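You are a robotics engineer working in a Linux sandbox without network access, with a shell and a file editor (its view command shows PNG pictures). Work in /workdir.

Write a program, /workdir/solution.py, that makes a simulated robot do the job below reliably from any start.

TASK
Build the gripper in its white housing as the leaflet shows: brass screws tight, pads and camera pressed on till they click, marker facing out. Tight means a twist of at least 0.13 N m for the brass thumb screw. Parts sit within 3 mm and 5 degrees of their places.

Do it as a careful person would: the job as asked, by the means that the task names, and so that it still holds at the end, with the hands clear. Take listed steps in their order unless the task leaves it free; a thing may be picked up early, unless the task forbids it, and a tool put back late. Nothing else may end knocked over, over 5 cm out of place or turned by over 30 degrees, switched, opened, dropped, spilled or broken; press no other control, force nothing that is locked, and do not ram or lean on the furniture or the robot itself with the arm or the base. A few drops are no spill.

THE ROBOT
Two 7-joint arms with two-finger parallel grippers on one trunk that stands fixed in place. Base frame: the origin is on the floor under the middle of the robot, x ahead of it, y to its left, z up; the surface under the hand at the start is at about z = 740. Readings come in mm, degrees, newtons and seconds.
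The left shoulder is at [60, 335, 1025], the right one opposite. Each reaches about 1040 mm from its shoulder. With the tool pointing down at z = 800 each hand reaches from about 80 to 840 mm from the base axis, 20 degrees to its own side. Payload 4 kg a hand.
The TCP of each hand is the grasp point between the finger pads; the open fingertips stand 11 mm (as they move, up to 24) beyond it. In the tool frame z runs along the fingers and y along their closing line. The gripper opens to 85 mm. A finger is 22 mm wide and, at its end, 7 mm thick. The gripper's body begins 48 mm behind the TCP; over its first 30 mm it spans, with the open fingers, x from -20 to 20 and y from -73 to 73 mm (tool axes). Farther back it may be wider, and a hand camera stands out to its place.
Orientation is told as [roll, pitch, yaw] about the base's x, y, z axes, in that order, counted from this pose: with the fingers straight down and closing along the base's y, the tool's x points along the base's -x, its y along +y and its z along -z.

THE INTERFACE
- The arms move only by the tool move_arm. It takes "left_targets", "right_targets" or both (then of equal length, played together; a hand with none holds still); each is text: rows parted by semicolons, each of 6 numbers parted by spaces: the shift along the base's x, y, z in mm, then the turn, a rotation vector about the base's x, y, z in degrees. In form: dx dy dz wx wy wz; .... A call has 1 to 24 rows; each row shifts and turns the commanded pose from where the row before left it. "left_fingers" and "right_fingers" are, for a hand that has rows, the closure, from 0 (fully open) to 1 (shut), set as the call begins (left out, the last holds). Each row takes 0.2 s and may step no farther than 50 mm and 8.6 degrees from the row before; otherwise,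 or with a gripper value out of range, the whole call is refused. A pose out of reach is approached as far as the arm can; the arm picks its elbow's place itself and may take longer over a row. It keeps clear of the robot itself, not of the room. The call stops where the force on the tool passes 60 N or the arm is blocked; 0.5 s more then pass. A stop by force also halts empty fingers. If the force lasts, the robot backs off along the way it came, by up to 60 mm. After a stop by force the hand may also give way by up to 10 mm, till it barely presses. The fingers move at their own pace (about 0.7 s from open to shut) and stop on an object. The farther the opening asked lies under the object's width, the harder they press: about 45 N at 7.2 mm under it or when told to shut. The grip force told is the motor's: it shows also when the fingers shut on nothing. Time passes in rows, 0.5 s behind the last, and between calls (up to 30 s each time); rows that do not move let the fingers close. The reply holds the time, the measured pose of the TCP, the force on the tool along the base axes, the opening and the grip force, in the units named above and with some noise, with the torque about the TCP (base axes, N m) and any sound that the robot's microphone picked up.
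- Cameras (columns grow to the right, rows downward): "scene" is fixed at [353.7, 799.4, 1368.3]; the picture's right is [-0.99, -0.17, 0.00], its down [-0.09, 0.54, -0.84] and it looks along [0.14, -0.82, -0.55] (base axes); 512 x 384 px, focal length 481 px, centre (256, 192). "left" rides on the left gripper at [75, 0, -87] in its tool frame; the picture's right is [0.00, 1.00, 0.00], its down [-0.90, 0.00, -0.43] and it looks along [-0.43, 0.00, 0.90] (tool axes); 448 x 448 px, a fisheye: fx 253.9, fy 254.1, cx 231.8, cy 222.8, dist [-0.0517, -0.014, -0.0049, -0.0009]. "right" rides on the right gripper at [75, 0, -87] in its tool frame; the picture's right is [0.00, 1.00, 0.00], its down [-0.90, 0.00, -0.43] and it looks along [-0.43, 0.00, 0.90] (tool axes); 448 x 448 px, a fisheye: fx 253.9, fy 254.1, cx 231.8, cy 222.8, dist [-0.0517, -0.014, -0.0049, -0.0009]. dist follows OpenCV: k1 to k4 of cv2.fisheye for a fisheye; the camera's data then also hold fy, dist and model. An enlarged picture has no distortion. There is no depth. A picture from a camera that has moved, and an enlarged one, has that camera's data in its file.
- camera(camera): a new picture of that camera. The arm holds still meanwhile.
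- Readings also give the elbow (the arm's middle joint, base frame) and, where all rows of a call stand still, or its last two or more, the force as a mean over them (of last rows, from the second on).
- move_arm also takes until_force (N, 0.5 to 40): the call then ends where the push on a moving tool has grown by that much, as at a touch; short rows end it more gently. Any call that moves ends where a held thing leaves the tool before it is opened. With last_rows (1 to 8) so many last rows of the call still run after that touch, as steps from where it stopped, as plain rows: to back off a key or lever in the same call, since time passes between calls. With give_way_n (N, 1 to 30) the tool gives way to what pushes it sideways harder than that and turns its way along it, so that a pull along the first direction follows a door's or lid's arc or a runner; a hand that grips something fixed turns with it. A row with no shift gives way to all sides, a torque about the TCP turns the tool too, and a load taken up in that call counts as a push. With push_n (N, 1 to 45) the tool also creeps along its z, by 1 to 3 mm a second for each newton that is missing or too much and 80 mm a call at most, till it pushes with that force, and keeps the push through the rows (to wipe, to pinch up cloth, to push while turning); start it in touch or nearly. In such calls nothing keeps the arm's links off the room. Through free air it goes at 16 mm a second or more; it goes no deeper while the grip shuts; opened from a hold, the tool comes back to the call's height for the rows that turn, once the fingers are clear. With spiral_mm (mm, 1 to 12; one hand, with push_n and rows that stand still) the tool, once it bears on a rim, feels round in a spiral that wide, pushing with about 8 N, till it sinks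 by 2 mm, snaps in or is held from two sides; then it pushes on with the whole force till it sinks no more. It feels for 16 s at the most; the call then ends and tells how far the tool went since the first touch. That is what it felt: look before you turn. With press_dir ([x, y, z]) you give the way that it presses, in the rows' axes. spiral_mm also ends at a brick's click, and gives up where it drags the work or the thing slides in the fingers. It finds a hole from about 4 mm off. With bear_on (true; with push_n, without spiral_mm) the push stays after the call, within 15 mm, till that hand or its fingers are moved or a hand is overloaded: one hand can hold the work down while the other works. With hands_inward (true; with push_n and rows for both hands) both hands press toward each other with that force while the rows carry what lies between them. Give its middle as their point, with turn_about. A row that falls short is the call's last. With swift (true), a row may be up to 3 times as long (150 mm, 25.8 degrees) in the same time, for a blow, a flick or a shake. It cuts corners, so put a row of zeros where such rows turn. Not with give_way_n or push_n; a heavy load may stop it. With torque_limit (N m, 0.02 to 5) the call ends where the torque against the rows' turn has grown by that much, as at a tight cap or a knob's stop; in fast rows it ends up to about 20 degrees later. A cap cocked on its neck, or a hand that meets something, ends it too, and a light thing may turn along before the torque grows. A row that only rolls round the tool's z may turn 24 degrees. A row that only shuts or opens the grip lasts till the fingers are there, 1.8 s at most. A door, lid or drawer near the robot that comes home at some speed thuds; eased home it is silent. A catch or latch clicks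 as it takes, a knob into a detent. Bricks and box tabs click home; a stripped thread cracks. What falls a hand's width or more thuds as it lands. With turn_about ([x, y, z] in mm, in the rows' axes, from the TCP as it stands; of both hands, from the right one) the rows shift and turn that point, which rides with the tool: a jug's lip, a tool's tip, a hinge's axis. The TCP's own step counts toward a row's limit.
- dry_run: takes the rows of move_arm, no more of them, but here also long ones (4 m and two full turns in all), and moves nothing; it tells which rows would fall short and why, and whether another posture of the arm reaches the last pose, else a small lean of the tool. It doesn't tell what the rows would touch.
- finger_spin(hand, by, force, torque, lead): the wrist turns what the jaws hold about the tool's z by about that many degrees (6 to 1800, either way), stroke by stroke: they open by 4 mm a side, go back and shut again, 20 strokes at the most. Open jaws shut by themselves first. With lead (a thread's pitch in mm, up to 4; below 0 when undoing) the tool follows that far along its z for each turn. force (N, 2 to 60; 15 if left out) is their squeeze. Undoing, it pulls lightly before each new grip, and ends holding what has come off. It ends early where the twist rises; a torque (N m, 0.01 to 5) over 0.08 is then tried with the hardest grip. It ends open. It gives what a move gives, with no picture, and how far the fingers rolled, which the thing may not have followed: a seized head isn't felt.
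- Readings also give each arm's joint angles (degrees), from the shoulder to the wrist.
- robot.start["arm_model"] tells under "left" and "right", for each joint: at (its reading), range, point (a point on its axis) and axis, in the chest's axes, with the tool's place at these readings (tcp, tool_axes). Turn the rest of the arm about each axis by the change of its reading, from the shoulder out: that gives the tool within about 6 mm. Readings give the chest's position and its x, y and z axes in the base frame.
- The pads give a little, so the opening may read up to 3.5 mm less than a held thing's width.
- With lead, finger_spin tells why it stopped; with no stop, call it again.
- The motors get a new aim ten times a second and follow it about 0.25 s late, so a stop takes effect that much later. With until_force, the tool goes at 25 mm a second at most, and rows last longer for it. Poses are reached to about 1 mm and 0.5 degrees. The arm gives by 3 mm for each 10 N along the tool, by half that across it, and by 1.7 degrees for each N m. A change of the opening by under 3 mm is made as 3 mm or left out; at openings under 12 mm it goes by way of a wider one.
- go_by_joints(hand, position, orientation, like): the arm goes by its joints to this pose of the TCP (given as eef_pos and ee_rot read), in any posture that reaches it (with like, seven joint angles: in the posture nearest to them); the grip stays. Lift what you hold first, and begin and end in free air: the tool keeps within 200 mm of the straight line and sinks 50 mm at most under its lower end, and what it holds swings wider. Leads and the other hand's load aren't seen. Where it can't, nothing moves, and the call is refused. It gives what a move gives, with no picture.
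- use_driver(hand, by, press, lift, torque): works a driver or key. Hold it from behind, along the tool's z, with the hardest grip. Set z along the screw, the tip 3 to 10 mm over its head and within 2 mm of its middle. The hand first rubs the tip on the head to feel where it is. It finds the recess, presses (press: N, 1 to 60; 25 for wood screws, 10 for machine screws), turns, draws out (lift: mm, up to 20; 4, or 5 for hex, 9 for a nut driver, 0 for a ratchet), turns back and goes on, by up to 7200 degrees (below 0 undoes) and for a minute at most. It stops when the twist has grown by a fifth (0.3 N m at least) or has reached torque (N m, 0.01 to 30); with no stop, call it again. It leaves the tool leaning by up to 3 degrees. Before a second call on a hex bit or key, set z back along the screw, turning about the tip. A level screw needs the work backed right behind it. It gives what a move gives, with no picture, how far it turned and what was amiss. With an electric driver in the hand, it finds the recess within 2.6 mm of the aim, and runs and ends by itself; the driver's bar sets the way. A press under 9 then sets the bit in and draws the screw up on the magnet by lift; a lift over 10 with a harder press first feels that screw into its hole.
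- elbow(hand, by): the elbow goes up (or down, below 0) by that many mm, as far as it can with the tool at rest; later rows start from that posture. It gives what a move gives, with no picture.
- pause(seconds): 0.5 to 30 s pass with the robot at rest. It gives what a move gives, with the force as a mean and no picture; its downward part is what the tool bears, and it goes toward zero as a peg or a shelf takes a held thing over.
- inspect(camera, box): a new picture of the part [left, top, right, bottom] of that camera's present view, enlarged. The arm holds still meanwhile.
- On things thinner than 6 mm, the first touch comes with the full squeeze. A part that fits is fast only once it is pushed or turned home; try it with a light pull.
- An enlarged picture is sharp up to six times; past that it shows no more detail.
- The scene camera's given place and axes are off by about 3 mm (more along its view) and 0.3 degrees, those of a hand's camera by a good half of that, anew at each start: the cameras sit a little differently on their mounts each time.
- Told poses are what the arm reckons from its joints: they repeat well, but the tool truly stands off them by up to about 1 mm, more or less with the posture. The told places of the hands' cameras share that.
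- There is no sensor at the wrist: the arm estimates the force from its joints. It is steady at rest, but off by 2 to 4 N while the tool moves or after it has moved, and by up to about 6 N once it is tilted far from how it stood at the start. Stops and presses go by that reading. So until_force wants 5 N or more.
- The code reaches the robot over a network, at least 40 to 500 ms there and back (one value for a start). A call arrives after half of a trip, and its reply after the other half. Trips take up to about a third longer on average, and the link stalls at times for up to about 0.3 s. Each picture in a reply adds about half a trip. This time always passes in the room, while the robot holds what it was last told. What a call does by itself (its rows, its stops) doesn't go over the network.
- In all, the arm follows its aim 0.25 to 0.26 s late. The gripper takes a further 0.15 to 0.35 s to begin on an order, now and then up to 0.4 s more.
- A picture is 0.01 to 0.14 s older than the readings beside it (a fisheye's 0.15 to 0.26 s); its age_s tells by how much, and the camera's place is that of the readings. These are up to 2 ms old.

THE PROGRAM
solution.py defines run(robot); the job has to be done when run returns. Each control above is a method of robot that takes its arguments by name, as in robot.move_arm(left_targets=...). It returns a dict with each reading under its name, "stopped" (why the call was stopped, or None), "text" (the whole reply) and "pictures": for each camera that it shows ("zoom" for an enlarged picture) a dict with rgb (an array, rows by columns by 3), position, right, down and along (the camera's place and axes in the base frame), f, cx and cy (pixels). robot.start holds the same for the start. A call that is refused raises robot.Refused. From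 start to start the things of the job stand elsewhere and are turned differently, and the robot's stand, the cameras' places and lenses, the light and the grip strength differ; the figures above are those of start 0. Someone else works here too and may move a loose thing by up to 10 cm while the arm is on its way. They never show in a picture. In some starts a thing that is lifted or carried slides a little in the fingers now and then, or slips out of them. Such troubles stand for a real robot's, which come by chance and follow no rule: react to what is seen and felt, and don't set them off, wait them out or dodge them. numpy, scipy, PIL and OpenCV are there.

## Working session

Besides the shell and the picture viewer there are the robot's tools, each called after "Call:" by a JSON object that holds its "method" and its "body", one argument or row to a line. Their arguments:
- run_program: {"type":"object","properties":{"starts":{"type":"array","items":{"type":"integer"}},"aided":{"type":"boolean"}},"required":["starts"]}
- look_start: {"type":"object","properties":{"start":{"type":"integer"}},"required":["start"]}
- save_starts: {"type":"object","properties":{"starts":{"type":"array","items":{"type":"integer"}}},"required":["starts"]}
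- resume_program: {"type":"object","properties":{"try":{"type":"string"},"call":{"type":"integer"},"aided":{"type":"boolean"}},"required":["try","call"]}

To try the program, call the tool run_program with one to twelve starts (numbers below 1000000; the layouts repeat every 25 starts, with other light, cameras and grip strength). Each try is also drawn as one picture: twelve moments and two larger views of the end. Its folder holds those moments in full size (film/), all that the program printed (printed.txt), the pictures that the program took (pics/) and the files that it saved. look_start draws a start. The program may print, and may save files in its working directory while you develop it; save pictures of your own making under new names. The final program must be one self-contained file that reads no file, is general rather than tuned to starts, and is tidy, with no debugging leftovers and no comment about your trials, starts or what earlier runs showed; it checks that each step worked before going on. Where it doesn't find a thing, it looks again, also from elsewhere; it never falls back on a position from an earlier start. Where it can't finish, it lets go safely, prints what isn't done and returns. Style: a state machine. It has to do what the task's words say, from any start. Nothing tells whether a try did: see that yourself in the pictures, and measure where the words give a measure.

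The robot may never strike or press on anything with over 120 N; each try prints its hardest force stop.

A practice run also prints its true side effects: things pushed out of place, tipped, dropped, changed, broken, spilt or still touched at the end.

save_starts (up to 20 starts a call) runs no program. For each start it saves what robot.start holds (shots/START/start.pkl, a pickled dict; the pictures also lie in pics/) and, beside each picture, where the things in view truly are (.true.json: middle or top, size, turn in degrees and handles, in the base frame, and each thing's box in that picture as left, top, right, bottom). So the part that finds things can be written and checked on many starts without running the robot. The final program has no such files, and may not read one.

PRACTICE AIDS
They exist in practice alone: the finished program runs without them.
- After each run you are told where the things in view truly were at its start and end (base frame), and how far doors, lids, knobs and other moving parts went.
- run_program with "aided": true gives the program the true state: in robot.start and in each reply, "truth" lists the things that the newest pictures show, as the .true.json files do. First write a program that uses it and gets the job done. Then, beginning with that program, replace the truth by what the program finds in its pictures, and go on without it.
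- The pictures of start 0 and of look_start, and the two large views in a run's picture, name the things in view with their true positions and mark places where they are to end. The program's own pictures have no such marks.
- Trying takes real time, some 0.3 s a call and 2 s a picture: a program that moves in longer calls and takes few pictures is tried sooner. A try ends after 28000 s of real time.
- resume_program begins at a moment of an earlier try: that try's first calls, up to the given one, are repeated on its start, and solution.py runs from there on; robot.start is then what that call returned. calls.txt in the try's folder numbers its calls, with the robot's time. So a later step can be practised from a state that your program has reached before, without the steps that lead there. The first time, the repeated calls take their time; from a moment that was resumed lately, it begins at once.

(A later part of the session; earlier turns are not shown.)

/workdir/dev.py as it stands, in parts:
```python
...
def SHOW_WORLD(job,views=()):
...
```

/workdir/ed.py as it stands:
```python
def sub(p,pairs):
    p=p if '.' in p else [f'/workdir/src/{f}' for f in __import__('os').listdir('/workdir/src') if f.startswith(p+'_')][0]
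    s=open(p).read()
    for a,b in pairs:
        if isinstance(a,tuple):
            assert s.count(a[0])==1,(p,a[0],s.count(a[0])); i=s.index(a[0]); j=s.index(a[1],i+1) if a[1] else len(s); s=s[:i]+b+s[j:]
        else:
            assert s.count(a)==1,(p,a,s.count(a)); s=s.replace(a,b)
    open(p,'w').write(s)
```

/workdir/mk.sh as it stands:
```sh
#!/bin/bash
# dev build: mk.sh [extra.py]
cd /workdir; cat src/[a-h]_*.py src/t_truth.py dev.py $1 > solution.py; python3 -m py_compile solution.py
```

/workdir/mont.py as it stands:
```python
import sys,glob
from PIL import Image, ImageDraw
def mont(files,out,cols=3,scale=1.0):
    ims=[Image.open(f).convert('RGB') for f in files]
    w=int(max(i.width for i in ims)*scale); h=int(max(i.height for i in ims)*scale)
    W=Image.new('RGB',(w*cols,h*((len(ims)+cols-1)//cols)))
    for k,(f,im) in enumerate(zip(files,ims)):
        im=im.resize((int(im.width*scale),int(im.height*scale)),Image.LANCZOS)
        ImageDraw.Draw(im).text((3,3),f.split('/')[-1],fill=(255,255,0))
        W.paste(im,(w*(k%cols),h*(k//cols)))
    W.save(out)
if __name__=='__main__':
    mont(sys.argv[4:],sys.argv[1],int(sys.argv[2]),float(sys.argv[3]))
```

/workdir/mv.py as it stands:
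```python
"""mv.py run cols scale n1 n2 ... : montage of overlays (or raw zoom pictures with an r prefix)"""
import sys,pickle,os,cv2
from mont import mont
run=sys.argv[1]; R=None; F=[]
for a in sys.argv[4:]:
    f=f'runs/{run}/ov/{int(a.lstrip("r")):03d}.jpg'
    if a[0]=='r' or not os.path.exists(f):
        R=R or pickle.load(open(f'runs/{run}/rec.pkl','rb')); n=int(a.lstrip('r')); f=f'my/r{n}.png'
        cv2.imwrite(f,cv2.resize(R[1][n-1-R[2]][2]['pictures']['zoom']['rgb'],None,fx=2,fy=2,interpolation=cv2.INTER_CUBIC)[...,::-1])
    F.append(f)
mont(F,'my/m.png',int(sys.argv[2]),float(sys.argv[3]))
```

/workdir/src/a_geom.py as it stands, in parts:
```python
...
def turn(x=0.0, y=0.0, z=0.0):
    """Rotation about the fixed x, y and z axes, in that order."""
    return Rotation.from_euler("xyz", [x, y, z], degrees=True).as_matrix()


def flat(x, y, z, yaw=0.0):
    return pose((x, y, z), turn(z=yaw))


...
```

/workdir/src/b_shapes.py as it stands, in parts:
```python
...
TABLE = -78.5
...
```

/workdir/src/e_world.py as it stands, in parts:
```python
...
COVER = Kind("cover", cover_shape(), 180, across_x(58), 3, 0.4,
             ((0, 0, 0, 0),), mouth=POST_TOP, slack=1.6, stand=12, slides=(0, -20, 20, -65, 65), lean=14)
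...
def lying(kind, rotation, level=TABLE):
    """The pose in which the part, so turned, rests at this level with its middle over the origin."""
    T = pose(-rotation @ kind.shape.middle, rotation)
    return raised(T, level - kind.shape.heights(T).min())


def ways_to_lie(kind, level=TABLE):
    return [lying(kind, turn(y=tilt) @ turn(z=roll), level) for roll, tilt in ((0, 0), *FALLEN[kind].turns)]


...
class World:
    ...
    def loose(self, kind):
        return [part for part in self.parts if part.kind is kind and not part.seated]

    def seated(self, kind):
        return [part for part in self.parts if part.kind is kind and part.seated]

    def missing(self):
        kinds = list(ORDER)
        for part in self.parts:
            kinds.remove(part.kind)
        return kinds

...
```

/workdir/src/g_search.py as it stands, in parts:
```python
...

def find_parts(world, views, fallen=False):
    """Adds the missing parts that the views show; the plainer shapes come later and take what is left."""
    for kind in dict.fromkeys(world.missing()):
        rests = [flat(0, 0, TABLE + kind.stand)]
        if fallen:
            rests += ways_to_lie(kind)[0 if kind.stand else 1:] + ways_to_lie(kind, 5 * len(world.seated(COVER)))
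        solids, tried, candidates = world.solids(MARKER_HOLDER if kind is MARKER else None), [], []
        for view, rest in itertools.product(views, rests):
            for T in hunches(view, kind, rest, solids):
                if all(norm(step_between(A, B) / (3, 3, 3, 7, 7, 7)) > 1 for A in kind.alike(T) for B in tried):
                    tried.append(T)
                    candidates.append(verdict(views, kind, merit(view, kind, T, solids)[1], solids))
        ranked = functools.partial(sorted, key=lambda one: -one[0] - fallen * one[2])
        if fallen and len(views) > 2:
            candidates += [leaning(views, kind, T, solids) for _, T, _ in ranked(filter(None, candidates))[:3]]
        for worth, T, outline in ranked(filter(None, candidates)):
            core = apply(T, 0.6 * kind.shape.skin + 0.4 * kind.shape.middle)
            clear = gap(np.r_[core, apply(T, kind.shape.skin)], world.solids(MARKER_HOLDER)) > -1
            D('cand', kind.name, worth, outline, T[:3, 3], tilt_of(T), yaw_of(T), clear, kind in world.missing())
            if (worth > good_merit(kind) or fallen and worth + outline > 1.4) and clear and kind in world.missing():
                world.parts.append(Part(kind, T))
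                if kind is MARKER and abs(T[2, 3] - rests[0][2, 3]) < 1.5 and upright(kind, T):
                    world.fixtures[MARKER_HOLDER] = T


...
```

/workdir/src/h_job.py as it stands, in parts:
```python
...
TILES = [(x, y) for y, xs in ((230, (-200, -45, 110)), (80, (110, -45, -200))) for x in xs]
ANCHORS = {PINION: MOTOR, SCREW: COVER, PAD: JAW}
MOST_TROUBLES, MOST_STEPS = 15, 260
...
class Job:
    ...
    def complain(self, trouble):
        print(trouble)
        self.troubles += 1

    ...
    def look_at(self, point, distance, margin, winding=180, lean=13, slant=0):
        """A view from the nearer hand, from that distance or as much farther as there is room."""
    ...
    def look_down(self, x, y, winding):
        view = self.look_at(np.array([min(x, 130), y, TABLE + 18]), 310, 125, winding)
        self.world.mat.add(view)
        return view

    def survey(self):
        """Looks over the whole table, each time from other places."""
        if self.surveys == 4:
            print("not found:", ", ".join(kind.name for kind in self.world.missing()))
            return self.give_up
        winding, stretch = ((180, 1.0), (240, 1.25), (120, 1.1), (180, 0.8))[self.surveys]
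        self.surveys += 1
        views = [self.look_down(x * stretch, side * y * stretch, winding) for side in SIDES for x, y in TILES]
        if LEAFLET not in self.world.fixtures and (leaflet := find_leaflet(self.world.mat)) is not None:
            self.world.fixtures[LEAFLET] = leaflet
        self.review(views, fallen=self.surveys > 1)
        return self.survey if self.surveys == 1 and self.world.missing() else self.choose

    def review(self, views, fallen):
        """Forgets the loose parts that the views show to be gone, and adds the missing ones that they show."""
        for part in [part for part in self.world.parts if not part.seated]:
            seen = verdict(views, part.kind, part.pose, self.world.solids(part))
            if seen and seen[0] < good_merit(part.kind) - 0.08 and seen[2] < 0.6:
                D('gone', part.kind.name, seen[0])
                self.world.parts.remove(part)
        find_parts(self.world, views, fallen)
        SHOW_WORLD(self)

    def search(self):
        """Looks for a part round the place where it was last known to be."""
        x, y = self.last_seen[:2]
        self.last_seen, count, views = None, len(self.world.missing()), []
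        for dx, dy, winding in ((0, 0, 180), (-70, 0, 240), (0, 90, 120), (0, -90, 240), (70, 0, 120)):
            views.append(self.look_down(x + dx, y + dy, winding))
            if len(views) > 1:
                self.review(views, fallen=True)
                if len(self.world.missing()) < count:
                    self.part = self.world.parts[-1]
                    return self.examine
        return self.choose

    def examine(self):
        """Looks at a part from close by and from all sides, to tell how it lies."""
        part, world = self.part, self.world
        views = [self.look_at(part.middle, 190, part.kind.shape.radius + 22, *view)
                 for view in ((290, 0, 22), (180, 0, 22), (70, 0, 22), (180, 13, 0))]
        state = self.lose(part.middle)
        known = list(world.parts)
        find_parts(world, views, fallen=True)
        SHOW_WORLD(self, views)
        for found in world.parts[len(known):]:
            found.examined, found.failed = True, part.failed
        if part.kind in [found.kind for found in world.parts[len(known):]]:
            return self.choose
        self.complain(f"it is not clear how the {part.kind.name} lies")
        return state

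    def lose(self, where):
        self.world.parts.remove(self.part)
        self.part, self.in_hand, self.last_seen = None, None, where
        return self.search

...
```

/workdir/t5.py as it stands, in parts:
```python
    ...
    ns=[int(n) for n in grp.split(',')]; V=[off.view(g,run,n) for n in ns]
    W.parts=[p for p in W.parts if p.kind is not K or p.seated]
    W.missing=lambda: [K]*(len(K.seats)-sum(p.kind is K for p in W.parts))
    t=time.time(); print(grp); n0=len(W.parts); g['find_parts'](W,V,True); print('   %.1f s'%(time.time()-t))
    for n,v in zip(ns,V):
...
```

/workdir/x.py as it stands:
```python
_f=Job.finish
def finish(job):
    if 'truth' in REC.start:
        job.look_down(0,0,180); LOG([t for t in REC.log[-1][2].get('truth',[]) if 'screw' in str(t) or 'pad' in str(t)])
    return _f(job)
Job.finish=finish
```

View /workdir/my/m.png

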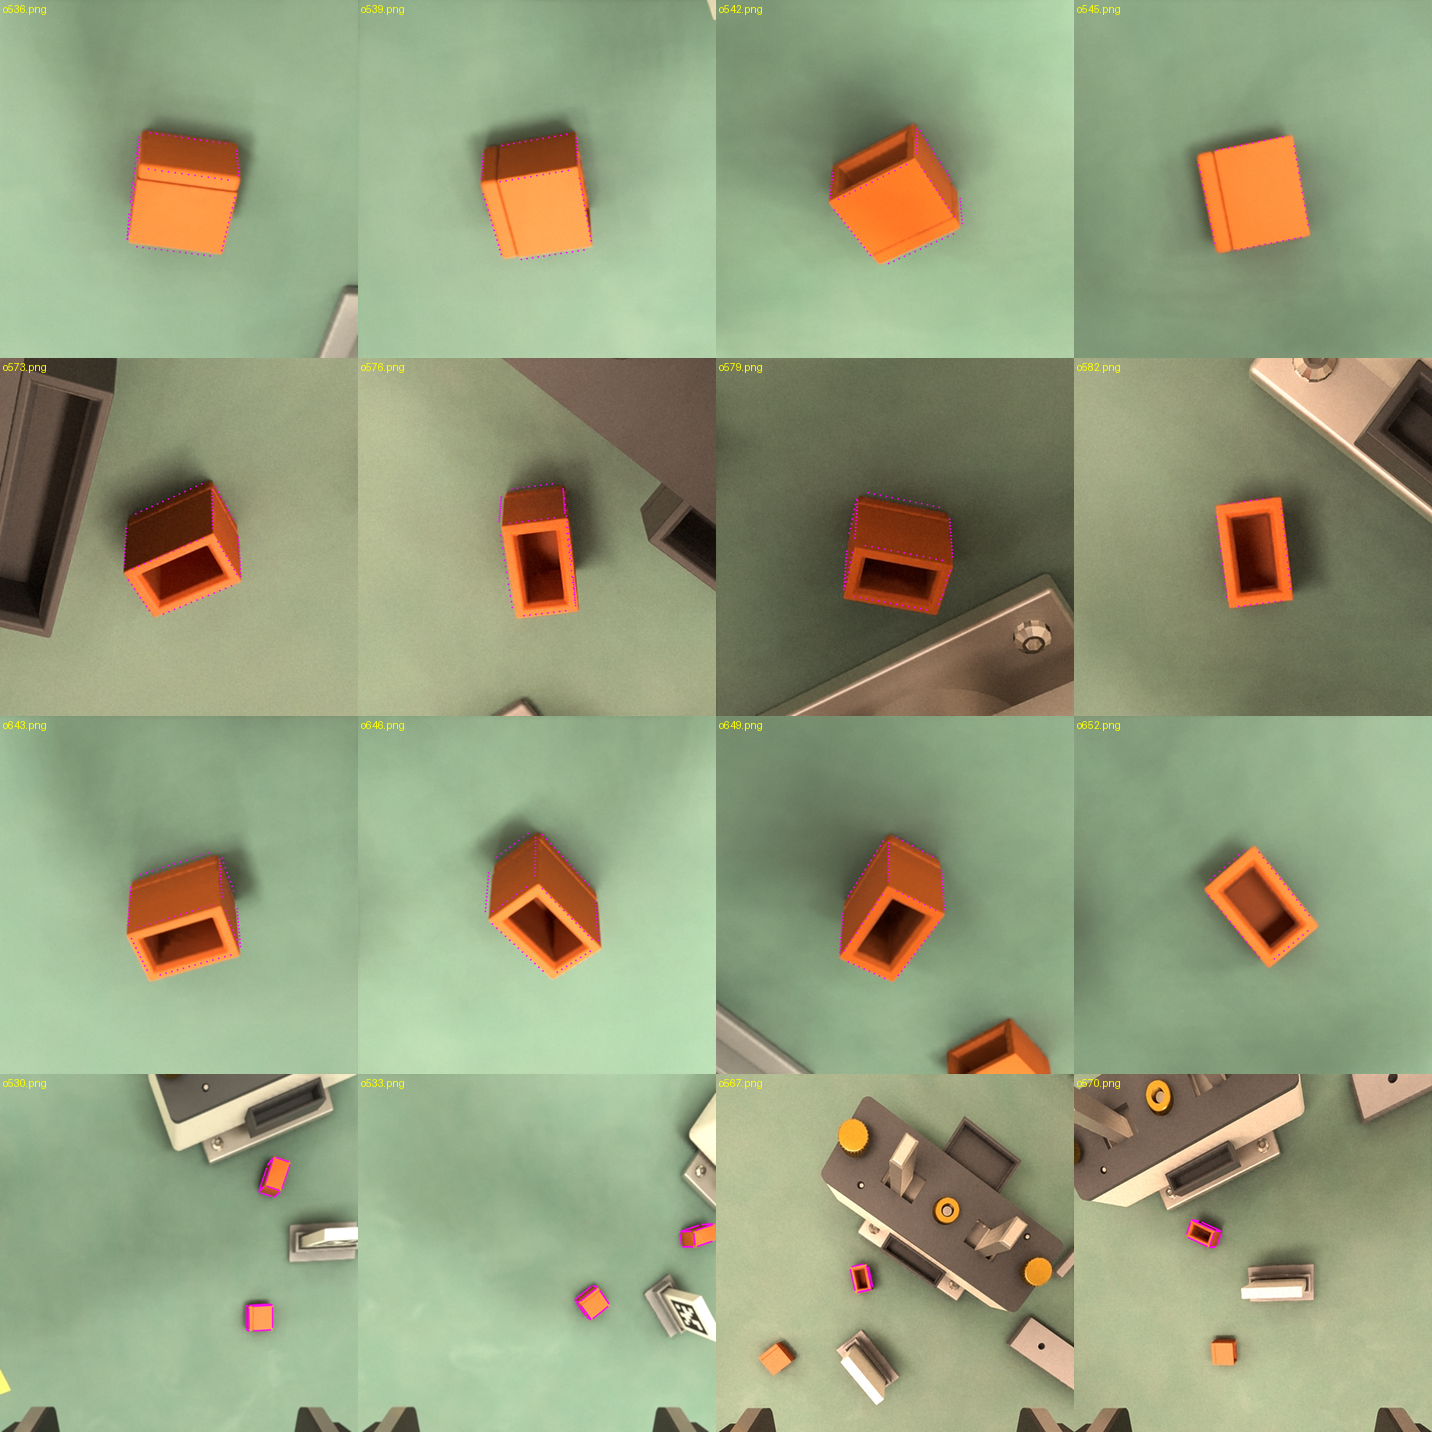

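```bash
cd /workdir; python3 mv.py 029_start11 4 0.4 434 437 440 443 r473 r476 r479 r482
```

```text
(no output)
```

View /workdir/my/m.png

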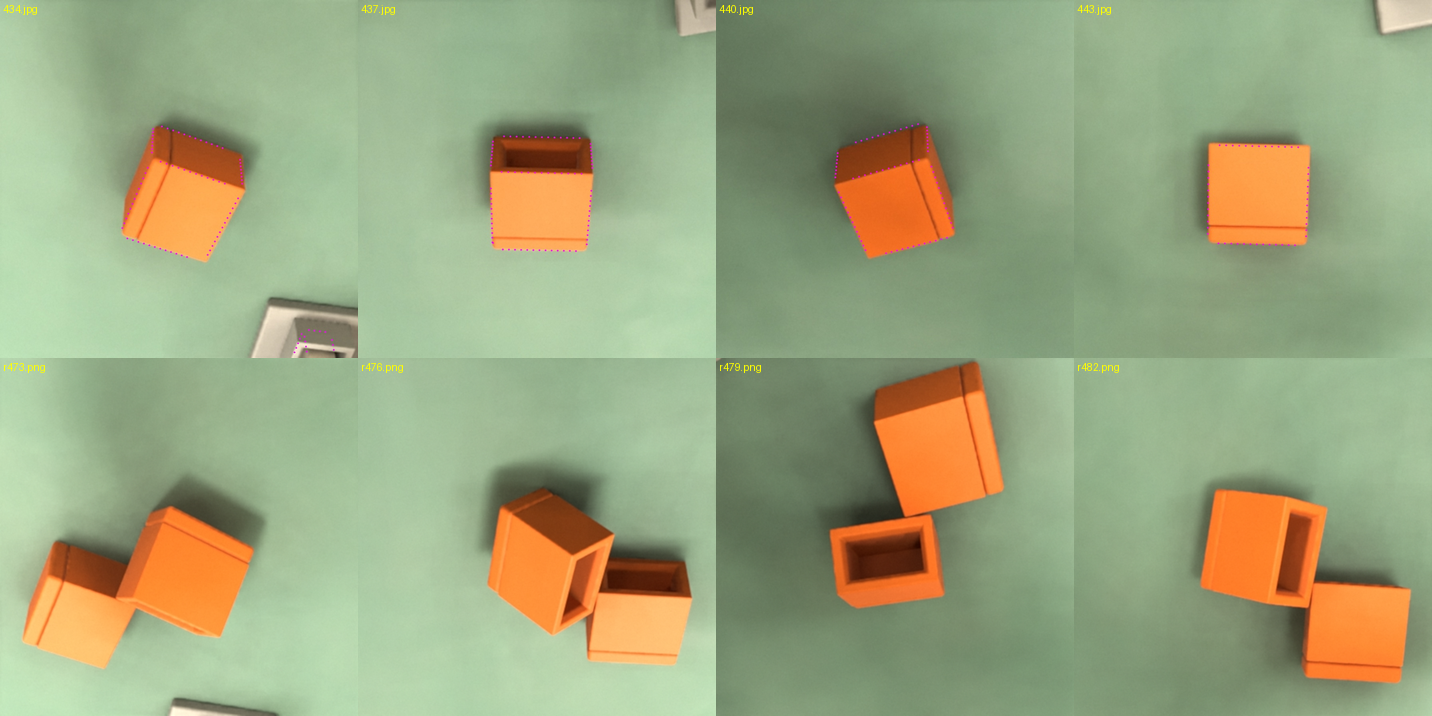

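```bash
cd /workdir; cat > /tmp/e1.py <<'EOF'
from ed import sub
sub('g',[(("def find_parts(","        solids, tried, candidates"),
'''def as_laid_out(kind, level):
    return [flat(0, 0, TABLE + kind.stand)]


def as_fallen(kind, level):
    """Every way to lie on the mat, and on the housing's top, which is at this level."""
    return as_laid_out(kind, level) + ways_to_lie(kind)[0 if kind.stand else 1:] + ways_to_lie(kind, level)


def as_propped(kind, level):
    return [lying(kind, turn(y=tilt) @ turn(z=roll)) for tilt in (20, 45, 70, 110, 135, 160)
            for roll in np.arange(0, kind.period or 1, 90)]


def find_parts(world, views, ways):
    """Adds the missing parts that the views show in one of the ways; the plainer shapes come later."""
    fallen = ways is not as_laid_out
    for kind in dict.fromkeys(world.missing()):
        rests = ways(kind, 5 * len(world.seated(COVER)))
'''),
("""abs(T[2, 3] - rests[0][2, 3]) < 1.5""","""abs(T[2, 3] - TABLE - kind.stand) < 1.5""")])
sub('h',[("self.review(views, fallen=self.surveys > 1)","self.review(views, ways)"),
("""        winding, stretch = ((180, 1.0), (240, 1.25), (120, 1.1), (180, 0.8))[self.surveys]
""","""        winding, stretch, ways = SURVEYS[self.surveys]
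"""),
("if self.surveys == 4:","if self.surveys == len(SURVEYS):"),
("""ANCHORS = {""","""SURVEYS = (180, 1.0, as_laid_out), (240, 1.25, as_fallen), (120, 1.1, as_fallen), (180, 0.8, as_propped)
ANCHORS = {"""),
("def review(self, views, fallen):","def review(self, views, ways):"),
("""        find_parts(self.world, views, fallen)
""","""        find_parts(self.world, views, ways)
"""),
(("    def search(self):","    def lose("),
'''    def search(self):
        """Looks for a part round the place where it was last known to be."""
        x, y = self.last_seen[:2]
        count, views = len(self.world.missing()), []
        for dx, dy, winding in ((0, 0, 180), (-70, 0, 240), (0, 90, 120), (0, -90, 240), (70, 0, 120), (0, 0, 240)):
            views.append(self.look_down(x + dx, y + dy, winding))
            if len(views) > 1:
                self.review(views, as_fallen if len(views) < 6 else as_propped)
                if len(self.world.missing()) < count:
                    self.part = self.world.parts[-1]
                    return self.examine
        return self.choose

    def examine(self):
        """Looks at a part from close by and from all sides, to tell how it lies."""
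        part, world = self.part, self.world
        views = [self.look_at(part.middle, 190, part.kind.shape.radius + 22, *view)
                 for view in ((290, 0, 22), (180, 0, 22), (70, 0, 22), (180, 13, 0))]
        state = self.lose(part.middle)
        known = len(world.parts)
        for ways in (as_fallen, as_propped):
            find_parts(world, views, ways)
            SHOW_WORLD(self, views)
            for found in world.parts[known:]:
                found.examined, found.failed = True, part.failed
            if part.kind in [found.kind for found in world.parts[known:]]:
                return self.choose
        self.complain(f"it is not clear how the {part.kind.name} lies")
        return self.choose if world.loose(part.kind) else state

''')])
EOF
python3 /tmp/e1.py && ./mk.sh x.py && sed -i "s/g\['find_parts'\](W,V,True)/g['find_parts'](W,V,g[__import__('os').environ.get('WAYS','as_fallen')])/; s/W.parts=\[p for p in W.parts if p.kind is not K or p.seated\]/W.parts=[p for p in W.parts if p.kind is not K or p.seated or (p.examined and 'KEEP' in __import__('os').environ)]/" t5.py && grep -n "find_parts" t*.py; KEEP=1 WAYS=as_propped python3 t5.py 029_start11 468 PAD 473,476,479,482 | head -12
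```

```text
t3.py:15:    find_parts(w,vs)
t5.py:13:    t=time.time(); print(grp); n0=len(W.parts); g['find_parts'](W,V,g[__import__('os').environ.get('WAYS','as_fallen')]); print('   %.1f s'%(time.time()-t))
473,476,479,482
   0.97 0.87 [-139.16   62.16  -57.32] 134.93 143.59 True True
   0.97 0.87 [-139.16   62.16  -57.25] 134.91 143.58 False False
   0.77 0.88 [-139.77   61.35  -58.45] 128.1 143.68 False False
   0.77 0.88 [-139.77   61.36  -58.47] 128.07 143.69 False False
   0.61 0.88 [-129.71   74.96  -73.24] 45.06 -36.41 False False
   0.63 0.83 [-140.55   60.08  -63.89] 110.0 143.78 False False
   0.65 0.78 [-126.71   78.86  -71.75] 70.01 -38.1 False False
   0.65 0.78 [-126.83   79.08  -71.68] 70.0 -34.66 False False
   0.63 0.77 [-139.43   62.9   -64.3 ] 110.02 140.97 False False
   0.51 0.88 [-129.23   75.48  -72.48] 52.16 -36.2 False False
   0.53 0.8 [-137.75   64.11  -55.08] 159.99 143.22 False False
```

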